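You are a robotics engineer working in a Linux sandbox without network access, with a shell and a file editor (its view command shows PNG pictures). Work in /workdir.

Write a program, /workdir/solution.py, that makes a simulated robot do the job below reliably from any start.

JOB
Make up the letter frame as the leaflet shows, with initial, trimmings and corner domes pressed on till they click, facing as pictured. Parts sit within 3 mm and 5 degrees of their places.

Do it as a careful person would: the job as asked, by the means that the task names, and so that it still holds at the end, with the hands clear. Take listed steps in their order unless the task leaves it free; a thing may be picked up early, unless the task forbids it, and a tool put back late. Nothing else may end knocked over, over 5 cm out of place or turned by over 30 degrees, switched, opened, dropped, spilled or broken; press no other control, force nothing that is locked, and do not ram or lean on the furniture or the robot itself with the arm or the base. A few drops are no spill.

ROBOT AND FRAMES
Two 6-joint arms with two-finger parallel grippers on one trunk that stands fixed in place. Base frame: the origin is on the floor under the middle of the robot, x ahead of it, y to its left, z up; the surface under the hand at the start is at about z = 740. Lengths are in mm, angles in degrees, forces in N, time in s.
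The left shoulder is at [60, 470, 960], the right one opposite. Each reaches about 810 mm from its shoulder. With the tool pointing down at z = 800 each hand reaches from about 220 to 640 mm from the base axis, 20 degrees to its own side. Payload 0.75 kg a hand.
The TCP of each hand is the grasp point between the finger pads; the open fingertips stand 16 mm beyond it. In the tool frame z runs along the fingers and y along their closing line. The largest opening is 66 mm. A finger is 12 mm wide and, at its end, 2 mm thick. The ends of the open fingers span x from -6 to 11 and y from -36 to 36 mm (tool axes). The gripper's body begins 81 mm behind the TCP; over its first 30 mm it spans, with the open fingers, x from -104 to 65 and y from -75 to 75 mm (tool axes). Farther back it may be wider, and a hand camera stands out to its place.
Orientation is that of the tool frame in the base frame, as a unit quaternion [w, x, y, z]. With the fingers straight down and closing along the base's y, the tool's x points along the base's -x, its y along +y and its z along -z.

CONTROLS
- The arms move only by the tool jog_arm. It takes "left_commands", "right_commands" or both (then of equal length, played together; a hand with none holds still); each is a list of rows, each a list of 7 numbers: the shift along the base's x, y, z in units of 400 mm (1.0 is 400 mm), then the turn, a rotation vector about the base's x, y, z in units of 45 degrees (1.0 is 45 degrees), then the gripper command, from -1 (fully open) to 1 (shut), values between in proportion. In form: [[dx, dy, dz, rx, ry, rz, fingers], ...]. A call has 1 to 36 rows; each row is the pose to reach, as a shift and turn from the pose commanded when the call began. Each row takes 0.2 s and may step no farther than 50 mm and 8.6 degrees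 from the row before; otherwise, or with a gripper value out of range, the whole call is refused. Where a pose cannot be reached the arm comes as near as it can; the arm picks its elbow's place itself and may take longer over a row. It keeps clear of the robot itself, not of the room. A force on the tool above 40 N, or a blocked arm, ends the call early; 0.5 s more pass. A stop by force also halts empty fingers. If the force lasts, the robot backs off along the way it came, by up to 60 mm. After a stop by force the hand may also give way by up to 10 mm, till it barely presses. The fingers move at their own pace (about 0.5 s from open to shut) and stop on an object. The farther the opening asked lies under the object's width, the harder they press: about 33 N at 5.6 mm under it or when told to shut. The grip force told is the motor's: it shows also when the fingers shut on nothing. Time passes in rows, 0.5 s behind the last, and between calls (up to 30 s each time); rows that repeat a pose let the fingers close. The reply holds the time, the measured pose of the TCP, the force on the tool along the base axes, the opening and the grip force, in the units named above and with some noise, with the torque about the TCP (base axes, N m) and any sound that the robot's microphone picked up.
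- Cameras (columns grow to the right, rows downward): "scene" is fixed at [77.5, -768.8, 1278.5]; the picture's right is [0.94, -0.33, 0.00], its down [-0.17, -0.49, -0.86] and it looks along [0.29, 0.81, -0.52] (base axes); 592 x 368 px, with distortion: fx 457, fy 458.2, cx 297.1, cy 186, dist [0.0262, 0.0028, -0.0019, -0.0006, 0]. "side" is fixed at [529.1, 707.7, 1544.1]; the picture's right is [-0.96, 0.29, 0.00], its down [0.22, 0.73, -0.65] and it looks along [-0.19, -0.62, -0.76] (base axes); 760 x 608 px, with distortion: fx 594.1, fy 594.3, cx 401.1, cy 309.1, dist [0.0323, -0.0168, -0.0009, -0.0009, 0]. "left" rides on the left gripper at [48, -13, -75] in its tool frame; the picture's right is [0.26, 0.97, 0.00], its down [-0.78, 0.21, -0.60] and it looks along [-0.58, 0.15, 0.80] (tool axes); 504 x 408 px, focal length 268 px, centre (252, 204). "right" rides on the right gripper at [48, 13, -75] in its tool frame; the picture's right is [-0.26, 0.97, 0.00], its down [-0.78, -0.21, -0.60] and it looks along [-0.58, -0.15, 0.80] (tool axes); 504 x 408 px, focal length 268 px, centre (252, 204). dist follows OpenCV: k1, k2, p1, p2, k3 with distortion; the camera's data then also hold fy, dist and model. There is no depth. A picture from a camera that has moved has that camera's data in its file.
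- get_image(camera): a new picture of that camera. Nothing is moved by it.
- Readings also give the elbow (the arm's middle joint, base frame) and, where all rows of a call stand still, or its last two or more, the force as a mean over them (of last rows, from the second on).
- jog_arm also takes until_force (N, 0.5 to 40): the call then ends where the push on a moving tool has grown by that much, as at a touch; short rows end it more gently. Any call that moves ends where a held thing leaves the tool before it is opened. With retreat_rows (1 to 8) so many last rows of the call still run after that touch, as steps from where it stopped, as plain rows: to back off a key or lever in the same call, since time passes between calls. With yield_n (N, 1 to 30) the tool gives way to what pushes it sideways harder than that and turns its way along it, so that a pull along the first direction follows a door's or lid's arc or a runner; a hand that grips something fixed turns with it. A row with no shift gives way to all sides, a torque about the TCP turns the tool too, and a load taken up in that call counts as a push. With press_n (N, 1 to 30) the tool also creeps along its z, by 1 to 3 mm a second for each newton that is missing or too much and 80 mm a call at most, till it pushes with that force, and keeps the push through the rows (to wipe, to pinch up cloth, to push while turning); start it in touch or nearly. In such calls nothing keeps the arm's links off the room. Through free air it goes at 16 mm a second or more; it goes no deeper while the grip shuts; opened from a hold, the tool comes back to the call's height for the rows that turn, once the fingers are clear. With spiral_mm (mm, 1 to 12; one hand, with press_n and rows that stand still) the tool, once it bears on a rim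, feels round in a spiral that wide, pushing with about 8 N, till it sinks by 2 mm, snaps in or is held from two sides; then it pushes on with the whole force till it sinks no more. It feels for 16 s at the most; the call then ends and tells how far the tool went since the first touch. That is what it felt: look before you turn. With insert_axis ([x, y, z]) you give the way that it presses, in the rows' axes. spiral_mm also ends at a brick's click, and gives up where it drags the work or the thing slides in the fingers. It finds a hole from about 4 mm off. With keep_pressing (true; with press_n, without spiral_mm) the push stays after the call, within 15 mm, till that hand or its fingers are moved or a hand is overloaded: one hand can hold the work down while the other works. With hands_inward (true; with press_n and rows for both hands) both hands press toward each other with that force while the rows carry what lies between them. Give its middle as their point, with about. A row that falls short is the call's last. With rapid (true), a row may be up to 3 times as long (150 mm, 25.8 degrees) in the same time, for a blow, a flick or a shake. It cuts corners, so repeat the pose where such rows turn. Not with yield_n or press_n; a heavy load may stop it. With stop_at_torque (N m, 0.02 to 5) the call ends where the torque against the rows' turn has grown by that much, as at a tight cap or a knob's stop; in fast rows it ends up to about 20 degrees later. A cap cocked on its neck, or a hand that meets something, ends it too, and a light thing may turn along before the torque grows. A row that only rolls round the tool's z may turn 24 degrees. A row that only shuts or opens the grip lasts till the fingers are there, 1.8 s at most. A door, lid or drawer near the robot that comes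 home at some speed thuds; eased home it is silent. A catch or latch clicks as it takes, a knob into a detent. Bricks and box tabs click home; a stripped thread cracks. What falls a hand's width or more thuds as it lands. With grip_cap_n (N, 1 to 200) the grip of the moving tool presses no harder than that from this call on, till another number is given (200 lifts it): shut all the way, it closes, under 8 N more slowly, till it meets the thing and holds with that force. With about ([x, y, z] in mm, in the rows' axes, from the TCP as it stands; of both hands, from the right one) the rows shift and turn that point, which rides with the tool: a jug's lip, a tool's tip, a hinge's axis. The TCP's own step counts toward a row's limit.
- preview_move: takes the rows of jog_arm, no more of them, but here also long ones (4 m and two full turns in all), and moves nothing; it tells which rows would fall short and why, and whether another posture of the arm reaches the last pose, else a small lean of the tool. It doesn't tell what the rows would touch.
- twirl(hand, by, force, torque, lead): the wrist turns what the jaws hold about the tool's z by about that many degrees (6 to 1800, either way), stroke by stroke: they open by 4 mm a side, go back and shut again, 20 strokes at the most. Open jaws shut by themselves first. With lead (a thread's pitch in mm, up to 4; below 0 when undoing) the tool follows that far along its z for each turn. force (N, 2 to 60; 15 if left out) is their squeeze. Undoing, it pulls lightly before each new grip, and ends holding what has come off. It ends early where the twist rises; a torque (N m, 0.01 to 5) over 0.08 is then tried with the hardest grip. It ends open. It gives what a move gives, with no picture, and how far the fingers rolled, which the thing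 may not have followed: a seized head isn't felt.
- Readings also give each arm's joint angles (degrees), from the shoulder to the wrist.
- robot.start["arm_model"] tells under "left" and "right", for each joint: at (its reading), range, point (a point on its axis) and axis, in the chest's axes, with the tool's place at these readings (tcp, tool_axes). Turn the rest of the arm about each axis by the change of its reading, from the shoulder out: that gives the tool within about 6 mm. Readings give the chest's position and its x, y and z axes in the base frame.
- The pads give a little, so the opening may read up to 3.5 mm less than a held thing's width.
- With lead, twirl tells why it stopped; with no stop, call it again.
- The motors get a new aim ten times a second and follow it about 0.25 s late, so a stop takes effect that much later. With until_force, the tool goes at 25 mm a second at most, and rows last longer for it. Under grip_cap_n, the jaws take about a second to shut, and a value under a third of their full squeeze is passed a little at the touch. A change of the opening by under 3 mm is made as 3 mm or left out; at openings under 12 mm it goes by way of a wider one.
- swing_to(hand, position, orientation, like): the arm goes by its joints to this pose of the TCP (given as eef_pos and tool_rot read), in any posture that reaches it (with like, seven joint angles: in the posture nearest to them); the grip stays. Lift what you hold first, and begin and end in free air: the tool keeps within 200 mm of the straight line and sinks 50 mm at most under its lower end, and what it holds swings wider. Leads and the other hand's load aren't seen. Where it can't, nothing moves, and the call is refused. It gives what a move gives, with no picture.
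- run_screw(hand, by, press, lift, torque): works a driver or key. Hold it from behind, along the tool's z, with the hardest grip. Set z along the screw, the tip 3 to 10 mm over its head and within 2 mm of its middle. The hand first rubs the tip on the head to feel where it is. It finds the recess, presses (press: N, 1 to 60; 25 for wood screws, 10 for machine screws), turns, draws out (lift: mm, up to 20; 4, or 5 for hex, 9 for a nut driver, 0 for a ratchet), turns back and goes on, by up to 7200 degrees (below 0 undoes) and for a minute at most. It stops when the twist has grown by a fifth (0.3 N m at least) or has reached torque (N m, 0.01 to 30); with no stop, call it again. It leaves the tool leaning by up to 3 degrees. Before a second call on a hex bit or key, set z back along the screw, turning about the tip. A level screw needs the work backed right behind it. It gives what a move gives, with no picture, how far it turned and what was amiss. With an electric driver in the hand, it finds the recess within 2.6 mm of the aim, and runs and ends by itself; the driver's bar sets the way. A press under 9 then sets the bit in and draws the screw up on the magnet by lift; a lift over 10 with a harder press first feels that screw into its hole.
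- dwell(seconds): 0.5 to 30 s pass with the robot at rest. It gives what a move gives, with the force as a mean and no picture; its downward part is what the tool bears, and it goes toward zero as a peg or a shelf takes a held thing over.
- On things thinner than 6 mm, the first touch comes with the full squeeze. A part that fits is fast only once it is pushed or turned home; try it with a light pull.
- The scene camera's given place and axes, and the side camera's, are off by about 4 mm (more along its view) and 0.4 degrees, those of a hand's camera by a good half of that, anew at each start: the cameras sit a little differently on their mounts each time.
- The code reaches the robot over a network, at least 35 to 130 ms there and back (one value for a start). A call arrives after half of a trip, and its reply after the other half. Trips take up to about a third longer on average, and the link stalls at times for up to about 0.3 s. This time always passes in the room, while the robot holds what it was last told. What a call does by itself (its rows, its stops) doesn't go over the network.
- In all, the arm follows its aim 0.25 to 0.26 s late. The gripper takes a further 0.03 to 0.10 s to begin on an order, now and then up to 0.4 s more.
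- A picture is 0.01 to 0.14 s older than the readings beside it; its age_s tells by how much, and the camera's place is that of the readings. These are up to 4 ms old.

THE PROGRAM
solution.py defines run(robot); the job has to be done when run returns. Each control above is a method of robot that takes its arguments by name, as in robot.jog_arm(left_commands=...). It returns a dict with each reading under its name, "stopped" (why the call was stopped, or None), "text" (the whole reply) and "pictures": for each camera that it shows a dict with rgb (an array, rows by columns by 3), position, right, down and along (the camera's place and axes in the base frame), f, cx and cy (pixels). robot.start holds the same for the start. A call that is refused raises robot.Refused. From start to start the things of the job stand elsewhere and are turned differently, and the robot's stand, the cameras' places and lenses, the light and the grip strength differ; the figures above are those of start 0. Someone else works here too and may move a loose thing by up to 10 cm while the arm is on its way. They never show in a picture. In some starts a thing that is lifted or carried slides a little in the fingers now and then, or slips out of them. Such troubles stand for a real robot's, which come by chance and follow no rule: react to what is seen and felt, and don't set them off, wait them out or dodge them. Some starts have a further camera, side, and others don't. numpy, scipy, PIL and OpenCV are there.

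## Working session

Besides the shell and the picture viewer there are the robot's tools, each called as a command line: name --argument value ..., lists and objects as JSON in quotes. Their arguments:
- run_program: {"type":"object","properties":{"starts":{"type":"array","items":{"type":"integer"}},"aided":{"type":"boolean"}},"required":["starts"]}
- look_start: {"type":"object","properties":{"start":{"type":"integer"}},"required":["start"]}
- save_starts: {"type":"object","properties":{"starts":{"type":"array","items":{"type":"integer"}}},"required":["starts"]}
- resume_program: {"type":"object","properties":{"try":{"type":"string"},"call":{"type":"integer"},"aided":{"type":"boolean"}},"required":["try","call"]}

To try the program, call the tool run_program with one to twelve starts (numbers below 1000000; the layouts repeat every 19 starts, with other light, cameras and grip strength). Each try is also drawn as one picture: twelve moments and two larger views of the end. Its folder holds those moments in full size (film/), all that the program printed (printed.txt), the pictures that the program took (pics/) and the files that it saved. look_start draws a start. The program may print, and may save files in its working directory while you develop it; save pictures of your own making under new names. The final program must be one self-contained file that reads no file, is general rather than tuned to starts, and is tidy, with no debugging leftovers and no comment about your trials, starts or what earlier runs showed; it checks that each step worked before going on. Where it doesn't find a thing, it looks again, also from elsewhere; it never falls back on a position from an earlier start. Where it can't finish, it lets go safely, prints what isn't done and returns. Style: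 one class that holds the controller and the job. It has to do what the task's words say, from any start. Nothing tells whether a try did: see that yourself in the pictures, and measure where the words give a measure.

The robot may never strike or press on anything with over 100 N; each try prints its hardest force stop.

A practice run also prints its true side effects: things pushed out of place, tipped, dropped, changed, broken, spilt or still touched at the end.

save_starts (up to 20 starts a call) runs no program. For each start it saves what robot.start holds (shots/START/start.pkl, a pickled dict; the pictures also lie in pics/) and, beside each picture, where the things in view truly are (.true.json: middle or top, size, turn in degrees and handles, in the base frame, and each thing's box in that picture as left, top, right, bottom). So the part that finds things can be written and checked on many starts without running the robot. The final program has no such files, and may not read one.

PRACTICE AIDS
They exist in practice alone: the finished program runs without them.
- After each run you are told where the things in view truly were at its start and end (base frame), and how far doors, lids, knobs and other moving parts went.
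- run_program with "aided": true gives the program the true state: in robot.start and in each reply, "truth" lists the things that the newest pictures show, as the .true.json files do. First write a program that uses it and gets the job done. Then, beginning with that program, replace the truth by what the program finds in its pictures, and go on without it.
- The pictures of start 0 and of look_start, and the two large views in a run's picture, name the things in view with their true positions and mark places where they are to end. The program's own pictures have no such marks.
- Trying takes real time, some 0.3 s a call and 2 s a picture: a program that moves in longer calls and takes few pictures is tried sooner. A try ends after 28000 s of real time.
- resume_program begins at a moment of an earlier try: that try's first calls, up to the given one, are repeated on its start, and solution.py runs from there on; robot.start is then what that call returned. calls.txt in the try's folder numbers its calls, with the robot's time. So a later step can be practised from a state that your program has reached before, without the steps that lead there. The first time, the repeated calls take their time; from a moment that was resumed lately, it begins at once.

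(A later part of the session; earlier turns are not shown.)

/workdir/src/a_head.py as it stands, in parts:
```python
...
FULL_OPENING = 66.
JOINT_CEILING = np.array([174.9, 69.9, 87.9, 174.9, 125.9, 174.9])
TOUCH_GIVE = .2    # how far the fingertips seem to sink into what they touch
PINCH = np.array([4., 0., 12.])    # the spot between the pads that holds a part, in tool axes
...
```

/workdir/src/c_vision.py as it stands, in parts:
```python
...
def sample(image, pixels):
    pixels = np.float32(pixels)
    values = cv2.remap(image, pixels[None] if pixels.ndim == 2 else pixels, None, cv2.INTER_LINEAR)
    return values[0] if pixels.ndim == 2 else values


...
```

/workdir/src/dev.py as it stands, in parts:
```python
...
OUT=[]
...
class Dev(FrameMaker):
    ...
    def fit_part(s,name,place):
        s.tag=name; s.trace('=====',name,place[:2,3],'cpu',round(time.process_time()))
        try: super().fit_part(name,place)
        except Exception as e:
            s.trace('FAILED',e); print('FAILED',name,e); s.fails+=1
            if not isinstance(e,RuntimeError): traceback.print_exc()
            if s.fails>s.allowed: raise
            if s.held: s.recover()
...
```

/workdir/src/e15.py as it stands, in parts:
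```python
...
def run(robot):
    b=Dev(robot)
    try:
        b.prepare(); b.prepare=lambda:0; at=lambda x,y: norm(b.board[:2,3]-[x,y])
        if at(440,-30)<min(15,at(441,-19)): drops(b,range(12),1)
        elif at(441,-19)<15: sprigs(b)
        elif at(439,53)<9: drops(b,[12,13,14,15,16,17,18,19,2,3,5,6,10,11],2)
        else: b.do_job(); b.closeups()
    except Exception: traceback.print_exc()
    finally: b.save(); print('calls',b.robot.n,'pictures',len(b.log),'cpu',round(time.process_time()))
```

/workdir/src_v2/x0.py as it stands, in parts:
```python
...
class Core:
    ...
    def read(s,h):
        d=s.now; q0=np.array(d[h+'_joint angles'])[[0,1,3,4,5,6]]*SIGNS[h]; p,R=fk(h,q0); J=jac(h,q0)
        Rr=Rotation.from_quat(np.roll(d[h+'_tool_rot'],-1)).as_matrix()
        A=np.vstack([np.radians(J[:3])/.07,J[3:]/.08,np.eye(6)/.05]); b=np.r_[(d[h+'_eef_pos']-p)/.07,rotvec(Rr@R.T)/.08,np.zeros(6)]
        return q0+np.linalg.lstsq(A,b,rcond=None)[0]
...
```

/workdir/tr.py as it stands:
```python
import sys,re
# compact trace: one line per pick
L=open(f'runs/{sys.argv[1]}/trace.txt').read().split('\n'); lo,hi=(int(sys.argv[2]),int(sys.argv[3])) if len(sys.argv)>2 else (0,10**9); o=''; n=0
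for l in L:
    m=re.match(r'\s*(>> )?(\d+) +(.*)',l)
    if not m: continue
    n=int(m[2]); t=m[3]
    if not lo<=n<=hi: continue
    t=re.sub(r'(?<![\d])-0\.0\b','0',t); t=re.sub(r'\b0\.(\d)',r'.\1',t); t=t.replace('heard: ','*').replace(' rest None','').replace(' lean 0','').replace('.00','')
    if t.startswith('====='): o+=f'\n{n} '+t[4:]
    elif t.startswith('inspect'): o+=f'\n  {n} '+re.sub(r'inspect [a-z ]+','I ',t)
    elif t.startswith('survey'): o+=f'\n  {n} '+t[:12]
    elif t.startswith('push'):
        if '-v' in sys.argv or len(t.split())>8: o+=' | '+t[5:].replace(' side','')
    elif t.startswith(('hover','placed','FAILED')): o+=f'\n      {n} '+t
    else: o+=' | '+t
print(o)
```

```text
calls 1362 pictures 169 cpu 150

start 37: the program ran to its end; ended at 1804 s after 904 calls; force stops 0; side effects: none; picture: runs/022_start37/film.png
truly, at the start (base frame, mm): long moulding middle [490.0, 225.0, 746.0], turned 3.0 degrees; short moulding middle [458.0, 312.0, 746.0], turned -4.0 degrees; long moulding middle [471.0, 489.0, 746.0], turned 179.0 degrees; short moulding middle [534.0, 363.0, 746.0], turned 0.0 degrees; mount card middle [428.0, 123.0, 752.0], turned 6.0 degrees; dotted initial middle [431.0, 5.0, 746.0], turned 153.0 degrees; corner dome middle [412.0, -173.0, 751.0], turned -87.0 degrees; corner dome middle [422.0, -347.0, 751.0], turned -87.0 degrees; corner dome middle [475.0, -228.0, 751.0], turned -87.0 degrees; corner dome middle [539.0, -282.0, 751.0], turned -87.0 degrees; large rose middle [535.0, -224.0, 755.0], turned -87.0 degrees; large rose middle [419.0, -289.0, 755.0], turned -17.0 degrees; small rose middle [472.0, -170.0, 753.0], turned -57.0 degrees; small rose middle [602.0, -336.0,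 753.0], turned 53.0 degrees; medium rose middle [482.0, -343.0, 754.0], turned -77.0 degrees; leaf sprig middle [600.0, -169.0, 753.0], turned -37.0 degrees
truly, at the end (base frame, mm): long moulding middle [490.0, 225.0, 746.0], turned 3.0 degrees; short moulding middle [458.0, 312.0, 746.0], turned -4.0 degrees; long moulding middle [471.0, 489.0, 746.0], turned 179.0 degrees; short moulding middle [534.0, 363.0, 746.0], turned 0.0 degrees; mount card middle [433.0, 121.0, 752.0], turned -79.0 degrees; dotted initial middle [607.0, 69.0, 758.0], turned -90.0 degrees; corner dome middle [412.0, -173.0, 751.0], turned -87.0 degrees; corner dome middle [422.0, -347.0, 751.0], turned -87.0 degrees; corner dome middle [476.0, -227.0, 751.0], turned -87.0 degrees; corner dome middle [539.0, -282.0, 751.0], turned -87.0 degrees; large rose middle [536.0, -224.0, 755.0], turned -87.0 degrees; large rose middle [447.0, -243.0, 755.0], turned -21.0 degrees; small rose middle [472.0, -169.0, 753.0], turned -57.0 degrees; small rose middle [602.0, -336.0, 753.0], turned 53.0 degrees; medium rose middle [482.0, -343.0, 754.0], turned -77.0 degrees; leaf sprig middle [600.0, -168.0, 753.0], turned -37.0 degrees
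        ~~~~~~~~~~~~^^^^^^^^^^^^
  File "solution.py", line 1346, in pick_up
    return self.grip(part, move, locate(view, kind, shift(z=rise) @ pose, 2)[0])
           ~~~~~~~~~^^^^^^^^^^^^^^^^^^^^^^^^^^^^^^^^^^^^^^^^^^^^^^^^^^^^^^^^^^^^
  File "solution.py", line 1353, in grip
    edges = traced(self.look(hand), kind.shape, pose)
  File "solution.py", line 575, in traced
    places, weights = edges_across(view, pixels, normals, 2)
                      ~~~~~~~~~~~~^^^^^^^^^^^^^^^^^^^^^^^^^^
  File "solution.py", line 556, in edges_across
    profile = sample(view.light, line + beside) + sample(view.light, line - beside)
              ~~~~~~^^^^^^^^^^^^^^^^^^^^^^^^^^^
  File "solution.py", line 438, in sample
    values = cv2.remap(image, pixels[None] if pixels.ndim == 2 else pixels, None, cv2.INTER_LINEAR)
cv2.error: OpenCV(4.12.0) /io/opencv/modules/imgproc/src/imgwarp.cpp:1703: error: (-215:Assertion failed) !_map1.empty() in function 'remap'

Traceback (most recent call last):
  File "solution.py", line 1758, in run
    else: b.do_job(); b.closeups()
          ~~~~~~~~^^
  File "solution.py", line 1647, in do_job
    self.fit_part(name, flat(*place))
    ~~~~~~~~~~~~~^^^^^^^^^^^^^^^^^^^^
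  File "solution.py", line 1708, in fit_part
    try: super().fit_part(name,place)
         ~~~~~~~~~~~~~~~~^^^^^^^^^^^^
  File "solution.py", line 1616, in fit_part
    goal = self.advance(part, place, clicks)
  File "solution.py", line 1584, in advance
    if not self.pick_up(part, move):
           ~~~~~~~~~~~~^^^^^^^^^^^^
  File "solution.py", line 1346, in pick_up
    return self.grip(part, move, locate(view, kind, shift(z=rise) @ pose, 2)[0])
           ~~~~~~~~~^^^^^^^^^^^^^^^^^^^^^^^^^^^^^^^^^^^^^^^^^^^^^^^^^^^^^^^^^^^^
  File "solution.py", line 1353, in grip
    edges = traced(self.look(hand), kind.shape, pose)
  File "solution.py", line 575, in traced
    places, weights = edges_across(view, pixels, normals, 2)
                      ~~~~~~~~~~~~^^^^^^^^^^^^^^^^^^^^^^^^^^
  File "solution.py", line 556, in edges_across
    profile = sample(view.light, line + beside) + sample(view.light, line - beside)
              ~~~~~~^^^^^^^^^^^^^^^^^^^^^^^^^^^
  File "solution.py", line 438, in sample
    values = cv2.remap(image, pixels[None] if pixels.ndim == 2 else pixels, None, cv2.INTER_LINEAR)
cv2.error: OpenCV(4.12.0) /io/opencv/modules/imgproc/src/imgwarp.cpp:1703: error: (-215:Assertion failed) !_map1.empty() in function 'remap'

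calls 904 pictures 133 cpu 151

start 23: the program ran to its end; ended at 1317 s after 648 calls; force stops 0; side effects: none; picture: runs/022_start23/film.png
truly, at the start (base frame, mm): long moulding middle [472.0, 252.0, 746.0], turned 6.0 degrees; short moulding middle [514.0, 314.0, 746.0], turned -1.0 degrees; long moulding middle [406.0, 363.0, 746.0], turned 5.0 degrees; short moulding middle [660.0, 416.0, 746.0], turned 163.0 degrees; mount card middle [358.0, 123.0, 752.0], turned -25.0 degrees; dotted initial middle [356.0, -26.0, 746.0], turned -117.0 degrees; corner dome middle [358.0, -183.0, 751.0], turned -76.0 degrees; corner dome middle [402.0, -352.0, 751.0], turned -76.0 degrees; corner dome middle [431.0, -225.0, 751.0], turned -76.0 degrees; corner dome middle [504.0, -266.0, 751.0], turned -76.0 degrees; large rose middle [489.0, -210.0, 755.0], turned -76.0 degrees; large rose middle [387.0, -296.0, 755.0], turned -6.0 degrees; small rose middle [417.0, -168.0, 753.0], turned -46.0 degrees; small rose middle [576.0, -307.0, 753.0], turned 64.0 degrees; medium rose middle [460.0, -337.0, 754.0], turned -66.0 degrees; leaf sprig middle [542.0, -143.0, 753.0], turned -26.0 degrees
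truly, at the end (base frame, mm): long moulding middle [472.0, 252.0, 746.0], turned 6.0 degrees; short moulding middle [514.0, 314.0, 746.0], turned -1.0 degrees; long moulding middle [406.0, 363.0, 746.0], turned 5.0 degrees; short moulding middle [660.0, 416.0, 746.0], turned 163.0 degrees; mount card middle [557.0, 69.0, 750.0], turned -90.0 degrees; dotted initial middle [556.0, 69.0, 758.0], turned -90.0 degrees; corner dome middle [359.0, -183.0, 751.0], turned -76.0 degrees; corner dome middle [403.0, -352.0, 751.0], turned -76.0 degrees; corner dome middle [432.0, -224.0, 751.0], turned -76.0 degrees; corner dome middle [504.0, -266.0, 751.0], turned -76.0 degrees; large rose middle [490.0, -209.0, 755.0], turned -76.0 degrees; large rose middle [388.0, -295.0, 755.0], turned -6.0 degrees; small rose middle [417.0, -168.0, 753.0], turned -46.0 degrees; small rose middle [577.0, -307.0, 753.0], turned 64.0 degrees; medium rose middle [461.0, -337.0, 754.0], turned -66.0 degrees; leaf sprig middle [542.0, -142.0, 753.0], turned -26.0 degrees
          ~~~~~~~~~~~~^^^^^^^^^^^^
  File "solution.py", line 1346, in pick_up
    return self.grip(part, move, locate(view, kind, shift(z=rise) @ pose, 2)[0])
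           ~~~~~~~~~^^^^^^^^^^^^^^^^^^^^^^^^^^^^^^^^^^^^^^^^^^^^^^^^^^^^^^^^^^^^
  File "solution.py", line 1353, in grip
    edges = traced(self.look(hand), kind.shape, pose)
  File "solution.py", line 575, in traced
    places, weights = edges_across(view, pixels, normals, 2)
                      ~~~~~~~~~~~~^^^^^^^^^^^^^^^^^^^^^^^^^^
  File "solution.py", line 556, in edges_across
    profile = sample(view.light, line + beside) + sample(view.light, line - beside)
              ~~~~~~^^^^^^^^^^^^^^^^^^^^^^^^^^^
  File "solution.py", line 438, in sample
    values = cv2.remap(image, pixels[None] if pixels.ndim == 2 else pixels, None, cv2.INTER_LINEAR)
cv2.error: OpenCV(4.12.0) /io/opencv/modules/imgproc/src/imgwarp.cpp:1703: error: (-215:Assertion failed) !_map1.empty() in function 'remap'

Traceback (most recent call last):
  File "solution.py", line 1758, in run
    else: b.do_job(); b.closeups()
          ~~~~~~~~^^
  File "solution.py", line 1647, in do_job
    self.fit_part(name, flat(*place))
    ~~~~~~~~~~~~~^^^^^^^^^^^^^^^^^^^^
  File "solution.py", line 1708, in fit_part
    try: super().fit_part(name,place)
         ~~~~~~~~~~~~~~~~^^^^^^^^^^^^
  File "solution.py", line 1616, in fit_part
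    goal = self.advance(part, place, clicks)
  File "solution.py", line 1584, in advance
    if not self.pick_up(part, move):
           ~~~~~~~~~~~~^^^^^^^^^^^^
  File "solution.py", line 1346, in pick_up
    return self.grip(part, move, locate(view, kind, shift(z=rise) @ pose, 2)[0])
           ~~~~~~~~~^^^^^^^^^^^^^^^^^^^^^^^^^^^^^^^^^^^^^^^^^^^^^^^^^^^^^^^^^^^^
  File "solution.py", line 1353, in grip
    edges = traced(self.look(hand), kind.shape, pose)
  File "solution.py", line 575, in traced
    places, weights = edges_across(view, pixels, normals, 2)
                      ~~~~~~~~~~~~^^^^^^^^^^^^^^^^^^^^^^^^^^
  File "solution.py", line 556, in edges_across
    profile = sample(view.light, line + beside) + sample(view.light, line - beside)
              ~~~~~~^^^^^^^^^^^^^^^^^^^^^^^^^^^
  File "solution.py", line 438, in sample
    values = cv2.remap(image, pixels[None] if pixels.ndim == 2 else pixels, None, cv2.INTER_LINEAR)
cv2.error: OpenCV(4.12.0) /io/opencv/modules/imgproc/src/imgwarp.cpp:1703: error: (-215:Assertion failed) !_map1.empty() in function 'remap'

calls 648 pictures 95 cpu 79

start 20: the program ran to its end; ended at 2462 s after 1133 calls; force stops 0; side effects: none; picture: runs/022_start20/film.png
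truly, at the start (base frame, mm): long moulding middle [507.0, 230.0, 746.0], turned -179.0 degrees; short moulding middle [419.0, 453.0, 746.0], turned 2.0 degrees; long moulding middle [415.0, 285.0, 746.0], turned 5.0 degrees; short moulding middle [516.0, 385.0, 746.0], turned 7.0 degrees; mount card middle [317.0, 170.0, 752.0], turned -16.0 degrees; dotted initial middle [284.0, -64.0, 746.0], turned 5.0 degrees; corner dome middle [382.0, -154.0, 751.0], turned -79.0 degrees; corner dome middle [413.0, -325.0, 751.0], turned -79.0 degrees; corner dome middle [451.0, -200.0, 751.0], turned -79.0 degrees; corner dome middle [521.0, -247.0, 751.0], turned -79.0 degrees; large rose middle [510.0, -190.0, 755.0], turned -79.0 degrees; large rose middle [403.0, -268.0, 755.0], turned -9.0 degrees; small rose middle [441.0, -143.0, 753.0], turned -49.0 degrees; small rose middle [590.0, -293.0, 753.0], turned 61.0 degrees; medium rose middle [472.0, -315.0, 754.0], turned -69.0 degrees; leaf sprig middle [567.0, -126.0, 753.0], turned -29.0 degrees
truly, at the end (base frame, mm): long moulding middle [507.0, 230.0, 746.0], turned -179.0 degrees; short moulding middle [419.0, 453.0, 746.0], turned 2.0 degrees; long moulding middle [415.0, 285.0, 746.0], turned 5.0 degrees; short moulding middle [516.0, 385.0, 746.0], turned 7.0 degrees; mount card middle [507.0, 70.0, 750.0], turned -90.0 degrees; dotted initial middle [507.0, 70.0, 758.0], turned -90.0 degrees; corner dome middle [384.0, -158.0, 751.0], turned -80.0 degrees; corner dome middle [414.0, -330.0, 751.0], turned -80.0 degrees; corner dome middle [453.0, -205.0, 751.0], turned -80.0 degrees; corner dome middle [518.0, -253.0, 751.0], turned -80.0 degrees; large rose middle [509.0, -192.0, 756.0], turned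 -94.0 degrees; large rose middle [404.0, -273.0, 755.0], turned -10.0 degrees; small rose middle [443.0, -148.0, 753.0], turned -50.0 degrees; small rose middle [592.0, -298.0, 753.0], turned 60.0 degrees; medium rose middle [473.0, -319.0, 754.0], turned -70.0 degrees; leaf sprig middle [569.0, -131.0, 753.0], turned -30.0 degrees
       ~~~~~~~~~~~~^^^^^^^^^^^^
  File "solution.py", line 1346, in pick_up
    return self.grip(part, move, locate(view, kind, shift(z=rise) @ pose, 2)[0])
           ~~~~~~~~~^^^^^^^^^^^^^^^^^^^^^^^^^^^^^^^^^^^^^^^^^^^^^^^^^^^^^^^^^^^^
  File "solution.py", line 1353, in grip
    edges = traced(self.look(hand), kind.shape, pose)
  File "solution.py", line 575, in traced
    places, weights = edges_across(view, pixels, normals, 2)
                      ~~~~~~~~~~~~^^^^^^^^^^^^^^^^^^^^^^^^^^
  File "solution.py", line 556, in edges_across
    profile = sample(view.light, line + beside) + sample(view.light, line - beside)
              ~~~~~~^^^^^^^^^^^^^^^^^^^^^^^^^^^
  File "solution.py", line 438, in sample
    values = cv2.remap(image, pixels[None] if pixels.ndim == 2 else pixels, None, cv2.INTER_LINEAR)
cv2.error: OpenCV(4.12.0) /io/opencv/modules/imgproc/src/imgwarp.cpp:1703: error: (-215:Assertion failed) !_map1.empty() in function 'remap'

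Traceback (most recent call last):
  File "solution.py", line 1758, in run
    else: b.do_job(); b.closeups()
          ~~~~~~~~^^
  File "solution.py", line 1647, in do_job
    self.fit_part(name, flat(*place))
    ~~~~~~~~~~~~~^^^^^^^^^^^^^^^^^^^^
  File "solution.py", line 1708, in fit_part
    try: super().fit_part(name,place)
         ~~~~~~~~~~~~~~~~^^^^^^^^^^^^
  File "solution.py", line 1616, in fit_part
    goal = self.advance(part, place, clicks)
  File "solution.py", line 1584, in advance
    if not self.pick_up(part, move):
           ~~~~~~~~~~~~^^^^^^^^^^^^
  File "solution.py", line 1346, in pick_up
    return self.grip(part, move, locate(view, kind, shift(z=rise) @ pose, 2)[0])
           ~~~~~~~~~^^^^^^^^^^^^^^^^^^^^^^^^^^^^^^^^^^^^^^^^^^^^^^^^^^^^^^^^^^^^
  File "solution.py", line 1353, in grip
    edges = traced(self.look(hand), kind.shape, pose)
  File "solution.py", line 575, in traced
    places, weights = edges_across(view, pixels, normals, 2)
                      ~~~~~~~~~~~~^^^^^^^^^^^^^^^^^^^^^^^^^^
  File "solution.py", line 556, in edges_across
    profile = sample(view.light, line + beside) + sample(view.light, line - beside)
              ~~~~~~^^^^^^^^^^^^^^^^^^^^^^^^^^^
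  File "solution.py", line 438, in sample
    values = cv2.remap(image, pixels[None] if pixels.ndim == 2 else pixels, None, cv2.INTER_LINEAR)
cv2.error: OpenCV(4.12.0) /io/opencv/modules/imgproc/src/imgwarp.cpp:1703: error: (-215:Assertion failed) !_map1.empty() in function 'remap'

calls 1133 pictures 180 cpu 172

start 22: the program ran to its end; ended at 2060 s after 903 calls; force stops 0; side effects: none; picture: runs/022_start22/film.png
truly, at the start (base frame, mm): long moulding middle [349.0, 239.0, 746.0], turned 171.0 degrees; short moulding middle [436.0, 297.0, 746.0], turned 1.0 degrees; long moulding middle [376.0, 361.0, 746.0], turned 1.0 degrees; short moulding middle [317.0, 425.0, 746.0], turned -5.0 degrees; mount card middle [253.0, 106.0, 752.0], turned -28.0 degrees; dotted initial middle [241.0, -18.0, 746.0], turned 146.0 degrees; corner dome middle [287.0, -124.0, 751.0], turned -89.0 degrees; corner dome middle [291.0, -298.0, 751.0], turned -89.0 degrees; corner dome middle [348.0, -181.0, 751.0], turned -89.0 degrees; corner dome middle [409.0, -238.0, 751.0], turned -89.0 degrees; large rose middle [408.0, -180.0, 755.0], turned -89.0 degrees; large rose middle [289.0, -240.0, 755.0], turned -19.0 degrees; small rose middle [347.0, -123.0, 753.0], turned -59.0 degrees; small rose middle [470.0, -294.0, 753.0], turned 51.0 degrees; medium rose middle [351.0, -297.0, 754.0], turned -79.0 degrees; leaf sprig middle [474.0, -126.0, 753.0], turned -39.0 degrees
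truly, at the end (base frame, mm): long moulding middle [349.0, 239.0, 746.0], turned 171.0 degrees; short moulding middle [436.0, 297.0, 746.0], turned 1.0 degrees; long moulding middle [376.0, 361.0, 746.0], turned 1.0 degrees; short moulding middle [317.0, 425.0, 746.0], turned -5.0 degrees; mount card middle [253.0, 106.0, 752.0], turned -28.0 degrees; dotted initial middle [457.0, 69.0, 758.0], turned -90.0 degrees; corner dome middle [287.0, -124.0, 751.0], turned -89.0 degrees; corner dome middle [291.0, -298.0, 751.0], turned -89.0 degrees; corner dome middle [348.0, -181.0, 751.0], turned -89.0 degrees; corner dome middle [409.0, -238.0, 751.0], turned -89.0 degrees; large rose middle [408.0, -180.0, 755.0], turned -89.0 degrees; large rose middle [289.0, -240.0, 755.0], turned -19.0 degrees; small rose middle [347.0, -123.0, 753.0], turned -59.0 degrees; small rose middle [471.0, -294.0, 753.0], turned 51.0 degrees; medium rose middle [351.0, -297.0, 754.0], turned -79.0 degrees; leaf sprig middle [474.0, -126.0, 753.0], turned -39.0 degrees
        ~~~~~~~~~~~~^^^^^^^^^^^^
  File "solution.py", line 1346, in pick_up
    return self.grip(part, move, locate(view, kind, shift(z=rise) @ pose, 2)[0])
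           ~~~~~~~~~^^^^^^^^^^^^^^^^^^^^^^^^^^^^^^^^^^^^^^^^^^^^^^^^^^^^^^^^^^^^
  File "solution.py", line 1353, in grip
    edges = traced(self.look(hand), kind.shape, pose)
  File "solution.py", line 575, in traced
    places, weights = edges_across(view, pixels, normals, 2)
                      ~~~~~~~~~~~~^^^^^^^^^^^^^^^^^^^^^^^^^^
  File "solution.py", line 556, in edges_across
    profile = sample(view.light, line + beside) + sample(view.light, line - beside)
              ~~~~~~^^^^^^^^^^^^^^^^^^^^^^^^^^^
  File "solution.py", line 438, in sample
    values = cv2.remap(image, pixels[None] if pixels.ndim == 2 else pixels, None, cv2.INTER_LINEAR)
cv2.error: OpenCV(4.12.0) /io/opencv/modules/imgproc/src/imgwarp.cpp:1703: error: (-215:Assertion failed) !_map1.empty() in function 'remap'

Traceback (most recent call last):
  File "solution.py", line 1758, in run
    else: b.do_job(); b.closeups()
          ~~~~~~~~^^
  File "solution.py", line 1647, in do_job
    self.fit_part(name, flat(*place))
    ~~~~~~~~~~~~~^^^^^^^^^^^^^^^^^^^^
  File "solution.py", line 1708, in fit_part
    try: super().fit_part(name,place)
         ~~~~~~~~~~~~~~~~^^^^^^^^^^^^
  File "solution.py", line 1616, in fit_part
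    goal = self.advance(part, place, clicks)
  File "solution.py", line 1584, in advance
    if not self.pick_up(part, move):
           ~~~~~~~~~~~~^^^^^^^^^^^^
  File "solution.py", line 1346, in pick_up
    return self.grip(part, move, locate(view, kind, shift(z=rise) @ pose, 2)[0])
           ~~~~~~~~~^^^^^^^^^^^^^^^^^^^^^^^^^^^^^^^^^^^^^^^^^^^^^^^^^^^^^^^^^^^^
  File "solution.py", line 1353, in grip
    edges = traced(self.look(hand), kind.shape, pose)
  File "solution.py", line 575, in traced
    places, weights = edges_across(view, pixels, normals, 2)
                      ~~~~~~~~~~~~^^^^^^^^^^^^^^^^^^^^^^^^^^
  File "solution.py", line 556, in edges_across
    profile = sample(view.light, line + beside) + sample(view.light, line - beside)
              ~~~~~~^^^^^^^^^^^^^^^^^^^^^^^^^^^
  File "solution.py", line 438, in sample
    values = cv2.remap(image, pixels[None] if pixels.ndim == 2 else pixels, None, cv2.INTER_LINEAR)
cv2.error: OpenCV(4.12.0) /io/opencv/modules/imgproc/src/imgwarp.cpp:1703: error: (-215:Assertion failed) !_map1.empty() in function 'remap'

calls 903 pictures 120 cpu 144

start 26: the program ran to its end; ended at 1745 s after 817 calls; force stops 0; side effects: none; picture: runs/022_start26/film.png
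truly, at the start (base frame, mm): long moulding middle [487.0, 263.0, 746.0], turned -3.0 degrees; short moulding middle [443.0, 308.0, 746.0], turned 1.0 degrees; long moulding middle [427.0, 371.0, 746.0], turned -12.0 degrees; short moulding middle [411.0, 447.0, 746.0], turned 9.0 degrees; mount card middle [312.0, 135.0, 752.0], turned -20.0 degrees; dotted initial middle [320.0, 4.0, 746.0], turned 151.0 degrees; corner dome middle [376.0, -172.0, 751.0], turned -96.0 degrees; corner dome middle [357.0, -345.0, 751.0], turned -96.0 degrees; corner dome middle [430.0, -237.0, 751.0], turned -96.0 degrees; corner dome middle [483.0, -301.0, 751.0], turned -96.0 degrees; large rose middle [489.0, -243.0, 755.0], turned -96.0 degrees; large rose middle [363.0, -287.0, 755.0], turned -26.0 degrees; small rose middle [436.0, -179.0, 753.0], turned -66.0 degrees; small rose middle [536.0, -365.0, 753.0], turned 44.0 degrees; medium rose middle [416.0, -352.0, 754.0], turned -86.0 degrees; leaf sprig middle [562.0, -200.0, 753.0], turned -46.0 degrees
truly, at the end (base frame, mm): long moulding middle [487.0, 263.0, 746.0], turned -3.0 degrees; short moulding middle [443.0, 308.0, 746.0], turned 1.0 degrees; long moulding middle [427.0, 371.0, 746.0], turned -12.0 degrees; short moulding middle [411.0, 447.0, 746.0], turned 9.0 degrees; mount card middle [310.0, 155.0, 752.0], turned -20.0 degrees; dotted initial middle [507.0, 70.0, 758.0], turned -90.0 degrees; corner dome middle [377.0, -172.0, 751.0], turned -96.0 degrees; corner dome middle [357.0, -345.0, 751.0], turned -96.0 degrees; corner dome middle [430.0, -236.0, 751.0], turned -96.0 degrees; corner dome middle [483.0, -301.0, 751.0], turned -96.0 degrees; large rose middle [489.0, -243.0, 755.0], turned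 -96.0 degrees; large rose middle [364.0, -287.0, 755.0], turned -26.0 degrees; small rose middle [436.0, -179.0, 753.0], turned -66.0 degrees; small rose middle [536.0, -365.0, 753.0], turned 44.0 degrees; medium rose middle [417.0, -352.0, 754.0], turned -86.0 degrees; leaf sprig middle [562.0, -199.0, 753.0], turned -46.0 degrees
        ~~~~~~~~~~~~^^^^^^^^^^^^
  File "solution.py", line 1346, in pick_up
    return self.grip(part, move, locate(view, kind, shift(z=rise) @ pose, 2)[0])
           ~~~~~~~~~^^^^^^^^^^^^^^^^^^^^^^^^^^^^^^^^^^^^^^^^^^^^^^^^^^^^^^^^^^^^
  File "solution.py", line 1353, in grip
    edges = traced(self.look(hand), kind.shape, pose)
  File "solution.py", line 575, in traced
    places, weights = edges_across(view, pixels, normals, 2)
                      ~~~~~~~~~~~~^^^^^^^^^^^^^^^^^^^^^^^^^^
  File "solution.py", line 556, in edges_across
    profile = sample(view.light, line + beside) + sample(view.light, line - beside)
              ~~~~~~^^^^^^^^^^^^^^^^^^^^^^^^^^^
  File "solution.py", line 438, in sample
    values = cv2.remap(image, pixels[None] if pixels.ndim == 2 else pixels, None, cv2.INTER_LINEAR)
cv2.error: OpenCV(4.12.0) /io/opencv/modules/imgproc/src/imgwarp.cpp:1703: error: (-215:Assertion failed) !_map1.empty() in function 'remap'

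Traceback (most recent call last):
  File "solution.py", line 1758, in run
    else: b.do_job(); b.closeups()
          ~~~~~~~~^^
  File "solution.py", line 1647, in do_job
    self.fit_part(name, flat(*place))
    ~~~~~~~~~~~~~^^^^^^^^^^^^^^^^^^^^
  File "solution.py", line 1708, in fit_part
    try: super().fit_part(name,place)
         ~~~~~~~~~~~~~~~~^^^^^^^^^^^^
  File "solution.py", line 1616, in fit_part
    goal = self.advance(part, place, clicks)
  File "solution.py", line 1584, in advance
    if not self.pick_up(part, move):
           ~~~~~~~~~~~~^^^^^^^^^^^^
  File "solution.py", line 1346, in pick_up
    return self.grip(part, move, locate(view, kind, shift(z=rise) @ pose, 2)[0])
           ~~~~~~~~~^^^^^^^^^^^^^^^^^^^^^^^^^^^^^^^^^^^^^^^^^^^^^^^^^^^^^^^^^^^^
  File "solution.py", line 1353, in grip
    edges = traced(self.look(hand), kind.shape, pose)
  File "solution.py", line 575, in traced
    places, weights = edges_across(view, pixels, normals, 2)
                      ~~~~~~~~~~~~^^^^^^^^^^^^^^^^^^^^^^^^^^
  File "solution.py", line 556, in edges_across
    profile = sample(view.light, line + beside) + sample(view.light, line - beside)
              ~~~~~~^^^^^^^^^^^^^^^^^^^^^^^^^^^
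  File "solution.py", line 438, in sample
    values = cv2.remap(image, pixels[None] if pixels.ndim == 2 else pixels, None, cv2.INTER_LINEAR)
cv2.error: OpenCV(4.12.0) /io/opencv/modules/imgproc/src/imgwarp.cpp:1703: error: (-215:Assertion failed) !_map1.empty() in function 'remap'

calls 817 pictures 118 cpu 127

start 27: the program ran to its end; ended at 1240 s after 603 calls; force stops 0; side effects: none; picture: runs/022_start27/film.png
truly, at the start (base frame, mm): long moulding middle [412.0, 212.0, 746.0], turned -3.0 degrees; short moulding middle [382.0, 422.0, 746.0], turned 9.0 degrees; long moulding middle [430.0, 299.0, 746.0], turned 8.0 degrees; short moulding middle [525.0, 362.0, 746.0], turned -4.0 degrees; mount card middle [335.0, 121.0, 752.0], turned 7.0 degrees; dotted initial middle [305.0, -103.0, 746.0], turned 19.0 degrees; corner dome middle [299.0, -212.0, 751.0], turned -90.0 degrees; corner dome middle [300.0, -386.0, 751.0], turned -90.0 degrees; corner dome middle [359.0, -269.0, 751.0], turned -90.0 degrees; corner dome middle [420.0, -327.0, 751.0], turned -90.0 degrees; large rose middle [419.0, -269.0, 755.0], turned -90.0 degrees; large rose middle [300.0, -328.0, 755.0], turned -20.0 degrees; small rose middle [359.0, -211.0, 753.0], turned -60.0 degrees; small rose middle [480.0, -384.0, 753.0], turned 50.0 degrees; medium rose middle [360.0, -385.0, 754.0], turned -80.0 degrees; leaf sprig middle [486.0, -216.0, 753.0], turned -40.0 degrees
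truly, at the end (base frame, mm): long moulding middle [412.0, 212.0, 746.0], turned -3.0 degrees; short moulding middle [382.0, 422.0, 746.0], turned 9.0 degrees; long moulding middle [430.0, 299.0, 746.0], turned 8.0 degrees; short moulding middle [525.0, 362.0, 746.0], turned -4.0 degrees; mount card middle [506.0, 20.0, 750.0], turned -90.0 degrees; dotted initial middle [506.0, 19.0, 758.0], turned -90.0 degrees; corner dome middle [299.0, -214.0, 751.0], turned -90.0 degrees; corner dome middle [298.0, -388.0, 751.0], turned -90.0 degrees; corner dome middle [359.0, -273.0, 751.0], turned -90.0 degrees; corner dome middle [419.0, -331.0, 751.0], turned -90.0 degrees; large rose middle [419.0, -273.0, 755.0], turned -90.0 degrees; large rose middle [299.0, -330.0, 755.0], turned -20.0 degrees; small rose middle [359.0, -214.0, 753.0], turned -60.0 degrees; small rose middle [478.0, -389.0, 753.0], turned 50.0 degrees; medium rose middle [358.0, -388.0, 754.0], turned -80.0 degrees; leaf sprig middle [486.0, -221.0, 753.0], turned -40.0 degrees
          ~~~~~~~~~~~~^^^^^^^^^^^^
  File "solution.py", line 1346, in pick_up
    return self.grip(part, move, locate(view, kind, shift(z=rise) @ pose, 2)[0])
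           ~~~~~~~~~^^^^^^^^^^^^^^^^^^^^^^^^^^^^^^^^^^^^^^^^^^^^^^^^^^^^^^^^^^^^
  File "solution.py", line 1353, in grip
    edges = traced(self.look(hand), kind.shape, pose)
  File "solution.py", line 575, in traced
    places, weights = edges_across(view, pixels, normals, 2)
                      ~~~~~~~~~~~~^^^^^^^^^^^^^^^^^^^^^^^^^^
  File "solution.py", line 556, in edges_across
    profile = sample(view.light, line + beside) + sample(view.light, line - beside)
              ~~~~~~^^^^^^^^^^^^^^^^^^^^^^^^^^^
  File "solution.py", line 438, in sample
    values = cv2.remap(image, pixels[None] if pixels.ndim == 2 else pixels, None, cv2.INTER_LINEAR)
cv2.error: OpenCV(4.12.0) /io/opencv/modules/imgproc/src/imgwarp.cpp:1703: error: (-215:Assertion failed) !_map1.empty() in function 'remap'

Traceback (most recent call last):
  File "solution.py", line 1758, in run
    else: b.do_job(); b.closeups()
          ~~~~~~~~^^
  File "solution.py", line 1647, in do_job
    self.fit_part(name, flat(*place))
    ~~~~~~~~~~~~~^^^^^^^^^^^^^^^^^^^^
  File "solution.py", line 1708, in fit_part
    try: super().fit_part(name,place)
         ~~~~~~~~~~~~~~~~^^^^^^^^^^^^
  File "solution.py", line 1616, in fit_part
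    goal = self.advance(part, place, clicks)
  File "solution.py", line 1584, in advance
    if not self.pick_up(part, move):
           ~~~~~~~~~~~~^^^^^^^^^^^^
  File "solution.py", line 1346, in pick_up
    return self.grip(part, move, locate(view, kind, shift(z=rise) @ pose, 2)[0])
           ~~~~~~~~~^^^^^^^^^^^^^^^^^^^^^^^^^^^^^^^^^^^^^^^^^^^^^^^^^^^^^^^^^^^^
  File "solution.py", line 1353, in grip
    edges = traced(self.look(hand), kind.shape, pose)
  File "solution.py", line 575, in traced
    places, weights = edges_across(view, pixels, normals, 2)
                      ~~~~~~~~~~~~^^^^^^^^^^^^^^^^^^^^^^^^^^
  File "solution.py", line 556, in edges_across
    profile = sample(view.light, line + beside) + sample(view.light, line - beside)
              ~~~~~~^^^^^^^^^^^^^^^^^^^^^^^^^^^
  File "solution.py", line 438, in sample
    values = cv2.remap(image, pixels[None] if pixels.ndim == 2 else pixels, None, cv2.INTER_LINEAR)
cv2.error: OpenCV(4.12.0) /io/opencv/modules/imgproc/src/imgwarp.cpp:1703: error: (-215:Assertion failed) !_map1.empty() in function 'remap'

calls 603 pictures 81 cpu 80

start 34: the program ran to its end; ended at 2020 s after 1053 calls; force stops 0; side effects: none; picture: runs/022_start34/film.png
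truly, at the start (base frame, mm): long moulding middle [533.0, 185.0, 746.0], turned 12.0 degrees; short moulding middle [468.0, 260.0, 746.0], turned -5.0 degrees; long moulding middle [400.0, 317.0, 746.0], turned 5.0 degrees; short moulding middle [630.0, 382.0, 746.0], turned -173.0 degrees; mount card middle [351.0, 89.0, 752.0], turned -21.0 degrees; dotted initial middle [340.0, -17.0, 746.0], turned -99.0 degrees; corner dome middle [419.0, -202.0, 751.0], turned -87.0 degrees; corner dome middle [428.0, -376.0, 751.0], turned -87.0 degrees; corner dome middle [482.0, -257.0, 751.0], turned -87.0 degrees; corner dome middle [545.0, -312.0, 751.0], turned -87.0 degrees; large rose middle [542.0, -254.0, 755.0], turned -87.0 degrees; large rose middle [425.0, -318.0, 755.0], turned -17.0 degrees; small rose middle [479.0, -199.0, 753.0], turned -57.0 degrees; small rose middle [607.0, -367.0, 753.0], turned 53.0 degrees; medium rose middle [488.0, -373.0, 754.0], turned -77.0 degrees; leaf sprig middle [606.0, -199.0, 753.0], turned -37.0 degrees
truly, at the end (base frame, mm): long moulding middle [533.0, 185.0, 746.0], turned 12.0 degrees; short moulding middle [468.0, 260.0, 746.0], turned -5.0 degrees; long moulding middle [400.0, 317.0, 746.0], turned 5.0 degrees; short moulding middle [630.0, 382.0, 746.0], turned -173.0 degrees; mount card middle [557.0, 20.0, 750.0], turned -90.0 degrees; dotted initial middle [556.0, 20.0, 758.0], turned -90.0 degrees; corner dome middle [417.0, -204.0, 751.0], turned -87.0 degrees; corner dome middle [426.0, -378.0, 751.0], turned -87.0 degrees; corner dome middle [480.0, -259.0, 751.0], turned -87.0 degrees; corner dome middle [549.0, -313.0, 751.0], turned -86.0 degrees; large rose middle [554.0, -262.0, 756.0],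 turned -20.0 degrees; large rose middle [423.0, -320.0, 755.0], turned -17.0 degrees; small rose middle [547.0, -30.0, 757.0], turned -90.0 degrees; small rose middle [606.0, -369.0, 753.0], turned 53.0 degrees; medium rose middle [486.0, -375.0, 754.0], turned -77.0 degrees; leaf sprig middle [605.0, -201.0, 753.0], turned -37.0 degrees
       ~~~~~~~~~~~~^^^^^^^^^^^^
  File "solution.py", line 1346, in pick_up
    return self.grip(part, move, locate(view, kind, shift(z=rise) @ pose, 2)[0])
           ~~~~~~~~~^^^^^^^^^^^^^^^^^^^^^^^^^^^^^^^^^^^^^^^^^^^^^^^^^^^^^^^^^^^^
  File "solution.py", line 1353, in grip
    edges = traced(self.look(hand), kind.shape, pose)
  File "solution.py", line 575, in traced
    places, weights = edges_across(view, pixels, normals, 2)
                      ~~~~~~~~~~~~^^^^^^^^^^^^^^^^^^^^^^^^^^
  File "solution.py", line 556, in edges_across
    profile = sample(view.light, line + beside) + sample(view.light, line - beside)
              ~~~~~~^^^^^^^^^^^^^^^^^^^^^^^^^^^
  File "solution.py", line 438, in sample
    values = cv2.remap(image, pixels[None] if pixels.ndim == 2 else pixels, None, cv2.INTER_LINEAR)
cv2.error: OpenCV(4.12.0) /io/opencv/modules/imgproc/src/imgwarp.cpp:1703: error: (-215:Assertion failed) !_map1.empty() in function 'remap'

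Traceback (most recent call last):
  File "solution.py", line 1758, in run
    else: b.do_job(); b.closeups()
          ~~~~~~~~^^
  File "solution.py", line 1647, in do_job
    self.fit_part(name, flat(*place))
    ~~~~~~~~~~~~~^^^^^^^^^^^^^^^^^^^^
  File "solution.py", line 1708, in fit_part
    try: super().fit_part(name,place)
         ~~~~~~~~~~~~~~~~^^^^^^^^^^^^
  File "solution.py", line 1616, in fit_part
    goal = self.advance(part, place, clicks)
  File "solution.py", line 1584, in advance
    if not self.pick_up(part, move):
           ~~~~~~~~~~~~^^^^^^^^^^^^
  File "solution.py", line 1346, in pick_up
    return self.grip(part, move, locate(view, kind, shift(z=rise) @ pose, 2)[0])
           ~~~~~~~~~^^^^^^^^^^^^^^^^^^^^^^^^^^^^^^^^^^^^^^^^^^^^^^^^^^^^^^^^^^^^
  File "solution.py", line 1353, in grip
    edges = traced(self.look(hand), kind.shape, pose)
  File "solution.py", line 575, in traced
    places, weights = edges_across(view, pixels, normals, 2)
                      ~~~~~~~~~~~~^^^^^^^^^^^^^^^^^^^^^^^^^^
  File "solution.py", line 556, in edges_across
    profile = sample(view.light, line + beside) + sample(view.light, line - beside)
              ~~~~~~^^^^^^^^^^^^^^^^^^^^^^^^^^^
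  File "solution.py", line 438, in sample
    values = cv2.remap(image, pixels[None] if pixels.ndim == 2 else pixels, None, cv2.INTER_LINEAR)
cv2.error: OpenCV(4.12.0) /io/opencv/modules/imgproc/src/imgwarp.cpp:1703: error: (-215:Assertion failed) !_map1.empty() in function 'remap'

calls 1053 pictures 149 cpu 143
```

```bash
cd /workdir; python3 tr.py 022_start23 | cut -c1-420
```

```text
 | left 12 rms .29 [-.6 1.2 -1.0 0 -.1 .3 0 1.2 -1.9 -.7 1.5 .0] [.6 -.1 4.4 .0 0 0] | right 12 rms .49 [-.6 .0 -.3 -4.0 3.9 .8 0 -1.1 -1.1 -2.6 1.6 0] [-2.0 -1.4 -.4 .1 -.2 .2] | board [533.8 63.2 747.8] -90.70
  163 survey True 
163 = card [.0 18.0] cpu 47
  166 I .84 .91 [353.4 118.7 750.0] -24.83 [-.6 -1.3] | plan left 1.02 tilt 25 rest (lean  False) | above left .56 [.9 -.5] -.52 | rise -.96 | shut 57.50 .52 [.9 .3] -.02
      194 hover .52 [0 .1] -.05 -.07 57.50 | at [.6 .0 -.2] | set 0 0 1.31 0 | bedded .71 [1.1 .8 -.1 1.1 .8 0] .17
210 = initial [.0 18.0] cpu 50
  213 I .63 .65 [349.9 -30.1 740.0] -117.89 [1.9 -.1] | plan left .97 tilt 25 rest (lean  False) | above left .52 [-1.2 .4] .27 | rise -.65 | shut 26 .63 [-.8 0] -2.41
      241 hover .69 [.0 .0] -.23 .10 26 | at [-.3 -1.3 .1] | *snap | -2.5/8 -5.8/4 -6.0/8 -7.1/13 -6.9/4 [.0 .3] | set 0 0 .08 1 | unsure .50 [.5 .2 0] -.17 | unsure .55 [.9 -.7 .0] .44
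      271 placed .74 [.5 .7 .0] .11
271 = yellow bead [-30.0 -47.0] cpu 54
  276 I .52 .90 [437.2 -288.0 744.0] -37.20 [1.2 0] | plan right 3.25 tilt 40 rest (lean  False) | above right .91 [.0 -1.6] 1 | rise 2.29
      316 FAILED OpenCV(4.12.0) /io/opencv/modules/imgproc/src/imgwarp.cpp:1703: error: (-215:Assertion failed) !_map1.empty() in function 'remap'
316 = white bead [.0 -47.0] cpu 56
  320 I .76 .90 [468.3 -160.0 744.0] -135.93 [2.3 2.0] | plan right 1.98 tilt 35 rest (lean  False) | above right .91 [.4 1.1] 1 | rise 1.33 | shut  .16 [.1 2.6] -4.13
  366 I .70 .91 [468.1 -160.1 744.0] -137.74 [-.3 -.1] | askew .50 [467.6 -161.2 744.3] 4.89 -.47
  375 I .67 .92 [468.1 -161.0 744.0] -135.77 [.0 -.8]
  375 I .55 .91 [467.4 -160.7 744.0] -136.30 [-.6 -.6] | truth () | plan right 3.23 tilt 45 rest (lean  False) | above right .89 [1.1 1.4] -2 | rise .90 | shut  .29 [1.2 1.0] -5.37
  446 survey True 
  451 I .72 .91 [479.8 -135.7 744.0] -140.74 [-.2 2.3] | askew .59 [480.0 -136.1 744.0] 1.20 -.20
  459 I .69 .91 [480.2 -136.5 744.0] -139.54 [.4 -.8]
  459 I .70 .87 [479.8 -135.8 744.0] -140.11 [.0 0] | truth () | plan right 6.12 tilt  rest ([333.1 5.7 740.0] -60.70) | above right .90 [-.1 1.6] -2 | rise -.49 | shut 16.80 .70 [.6 .1] 1.15
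      489 hover .65 [-.1 .0] .88 -.17 16.80 | down .23
  504 I .32 .91 [333.9 4.6 740.0] -61.32 [.8 -1.1] | plan left .12 tilt 10 rest (lean  False) | above left .91 [-.1 .2] -2 | rise -.85 | shut 16.80 .56 [-.1 -.1] -.95
      530 hover .64 [0 .1] -.32 -.24 16.80 | at [.0 -1.5 -.7] | *snap | -.5/6 -1.2/9 -5.4/10 -5.4/11 -5.5/14 -5.6/17 -6.5/18 -6.4/7 [1.4 .4] | set 0 0 -.16 2
      557 placed .92 [.2 .3 .0] 2
557 = blue bead [30.0 -47.0] cpu 77
  563 I .52 .88 [365.8 -244.8 744.0] -47.32 [1.8 1.2] | plan right 1.17 tilt 30 rest (lean  False) | above right .88 [-.7 -1.0] 2 | rise 4.17
      604 FAILED OpenCV(4.12.0) /io/opencv/modules/imgproc/src/imgwarp.cpp:1703: error: (-215:Assertion failed) !_map1.empty() in function 'remap'
604 = large rose [67.0 43.0] cpu 78
  608 I .57 .84 [482.0 -217.8 744.0] -76.12 [2.0 .2] | plan right 2.72 tilt 40 rest (lean  False) | above right .46 [-.1 -1.2] -.79 | rise 2.18
      648 FAILED OpenCV(4.12.0) /io/opencv/modules/imgproc/src/imgwarp.cpp:1703: error: (-215:Assertion failed) !_map1.empty() in function 'remap'
```

```bash
cd /workdir && python3 - <<'E'
def sub(f,*pairs):
    s=open(f).read()
    for a,b in pairs:
        assert s.count(a)==1,(f,a,s.count(a))
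        s=s.replace(a,b)
    open(f,'w').write(s)
sub('src/a_head.py',("JOINT_CEILING = np.array([174.9, 69.9, 87.9, 174.9, 125.9, 174.9])\n","JOINT_CEILING = np.array([175, 69.9, 178, 175, 126, 175])\n"))
sub('src/c_vision.py',("    pixels = np.float32(pixels)\n","    pixels = np.float32(pixels)\n    if pixels.size == 0:\n        return np.zeros(pixels.shape[:-1] + image.shape[2:], image.dtype)\n"))
sub('src/dev.py',("if not isinstance(e,RuntimeError): traceback.print_exc()","if not isinstance(e,RuntimeError): OUT.append(traceback.format_exc())"),("print('FAILED',name,e)","print('FAILED',name,str(e)[:80])"))
sub('src/e15.py',("except Exception: traceback.print_exc()","except Exception as e: OUT.append(traceback.format_exc()); print('CRASH',str(e)[:100])"))
E
for r in 30 37; do python3 tr.py 022_start$r 0 420| cut -c1-380; done
```

```text
 | left 12 rms .30 [-1.4 .0 -.6 3.4 -.6 1.3 0 -.5 .7 -1.0 .8 .0] [.5 1.6 -1.5 .0 -.3 -.2] | right 12 rms .31 [.3 .2 .7 -1.7 -.8 5.0 .0 .1 .3 .3 1.7 0] [2.3 -1.3 .6 -.3 -.2 .0] | board [589.8 16.9 747.9] -90.41
  141 survey True 
141 = card [.0 18.0] cpu 45
  145 I .85 .82 [432.1 56.5 750.0] 6.24 [.1 .5] | plan left 13.24 tilt  rest ([432.1 56.5 750.0] 179.59) | above left .89 [-.1 -.1] -.63 | rise .21 | shut 57.50 .47 [.6 .0] .22
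      169 hover .47 [-.1 .1] -.11 -.04 57.50 | down .15
  187 I .61 .83 [432.5 54.2 750.0] 179.37 [.4 -2.3] | plan left 9.20 tilt 40 rest (lean 8 False) | above left .83 [0 -.5] .16 | rise 16.06
  215 I .70 .88 [432.9 53.9 750.0] 179.29 [.5 -.3] | askew .80 [432.8 53.9 750.5] .40 .20
  225 I .90 .76 [429.4 50.8 740.0] -.34 [-3.5 -3.1]
  225 I .89 .92 [433.4 53.9 750.0] 179.40 [.4 0] | truth () | plan left 10.51 tilt 55 rest (lean  False) | above left .47 [-.2 -1.2] -.01 | rise 17.32
  274 survey True 
  277 I .68 .86 [432.9 54.1 750.0] 179.39 [.9 .1] | askew .79 [432.9 54.1 750.3] .54 -.15
  287 I .90 .82 [429.7 50.6 740.0] 179.66 [-3.2 -3.6]
  287 I .89 .92 [433.4 53.8 750.0] 179.38 [.6 -.3] | truth () | plan left 13.86 tilt 35 rest (lean 8 False) | above left .84 [-.5 -.2] .01 | rise 15.09
  315 I .70 .88 [433.6 53.0 750.0] 179.49 [.2 -.9] | askew .81 [433.7 53.1 750.1] .49 -.32
  325 I .90 .82 [430.6 49.9 740.0] 179.66 [-3.1 -3.1]
  325 I .88 .91 [434.0 53.2 750.0] 179.52 [.4 .2] | truth () | plan left 14.14 tilt 25 rest (lean 12 False) | above left .88 [-.3 -.7] .08 | rise .59 | shut 57.50 .34 [-.9 -.3] -.49
      362 hover .35 [.2 -.3] -.43 -.27 57.50 | at [.1 -.2 -.5] | -4.0/2 -5.3/4 -5.7/4 -9.4/5 -8.6/0 [1.2 -1.4] | set 0 0 4.19 0 | bedded .74 [1.0 1.6 -.7 .9 1.6 -.7] .34
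390 = initial [.0 18.0] cpu 82
  394 I .68 .72 [421.4 -84.3 740.0] -45.21 [-.6 1.7] | plan right 22.48 tilt  rest ([389.3 -56.7 740.0] -105.41) | above right .65 [.0 -1.1] .32 | rise -.02 | shut 24.60 .80 [1.3 -.8] 1.72
 | left 12 rms .24 [.8 -.1 .6 -.7 .7 -1.1 .0 .0 .5 .4 -.4 .0] [1.1 -.7 .0 .0 -.1 -.1] | right 12 rms .18 [-.7 -.2 .2 1.8 -.2 -4.4 0 .7 -1.2 1.6 .8 0] [-1.9 2.2 -1.0 -.1 -.1 -.1] | board [586.2 72.0 748.0] -89.83
  145 survey True 
145 = card [.0 18.0] cpu 45
  148 I .86 .86 [425.5 123.8 750.0] 6.22 [1.5 -2.2] | plan left 6.07 tilt  rest ([425.5 123.8 750.0] -74.83) | above left .78 [.2 .5] -.07 | rise .16 | shut 57.50 .65 [.1 .0] .09
      173 hover .65 [-.1 .1] .02 -.03 57.50 | down 1.12
  187 I .79 .87 [425.6 123.8 750.0] -74.76 [.0 0] | plan left 2.07 tilt 30 rest (lean  False) | above left .84 [.2 .4] -.07 | rise 14.79
  213 I .80 .85 [425.8 123.6 750.0] -75.65 [.2 -.3] | askew .79 [425.9 123.9 749.7] .50 -.76
  223 I .86 .92 [425.8 123.9 750.0] -75.57 [0 .3]
  223 I .89 .85 [427.3 125.4 750.0] -75.90 [1.5 1.8] | truth () | plan left 2.91 tilt 25 rest (lean  False) | above left .82 [.3 0] -.16 | rise 13.57
  274 survey True 
  277 I .79 .86 [428.1 123.4 750.0] -76.39 [.1 -.6] | askew .73 [427.9 123.6 749.9] .53 -.56
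  287 I .86 .92 [427.4 123.6 750.0] -76.51 [-.7 .2]
  287 I .89 .86 [429.4 125.4 750.0] -76.76 [1.4 2.0] | truth () | plan left 3.55 tilt 50 rest (lean  False) | above left .78 [.3 -.2] -.32 | rise 16.94
  312 I .80 .88 [427.9 123.0 750.0] -76.42 [.4 -.6] | askew .75 [427.9 123.6 749.7] .46 -.61
  323 I .85 .86 [427.9 123.6 750.0] -76.44 [.0 .6]
  323 I .89 .86 [428.3 124.2 750.0] -76.64 [.5 1.2] | truth () | plan left 5.93 tilt 25 rest (lean  False) | above left .79 [.1 .8] -.23 | rise 14.07
  375 survey False
  378 I .79 .86 [429.2 123.0 750.0] -78.25 [1.2 -1.0] | askew .80 [429.3 123.2 749.6] .49 -.82
  388 I .86 .93 [429.3 123.6 750.0] -78.31 [.1 .5]
  388 I .89 .84 [431.0 125.2 750.0] -78.55 [1.8 2.1] | truth () | plan left 6.84 tilt 60 rest (lean  False) | above left .74 [-.1 0] -.23 | rise 17.74
  414 I .81 .89 [429.2 123.0 750.0] -78.21 [-.1 -.6]
```

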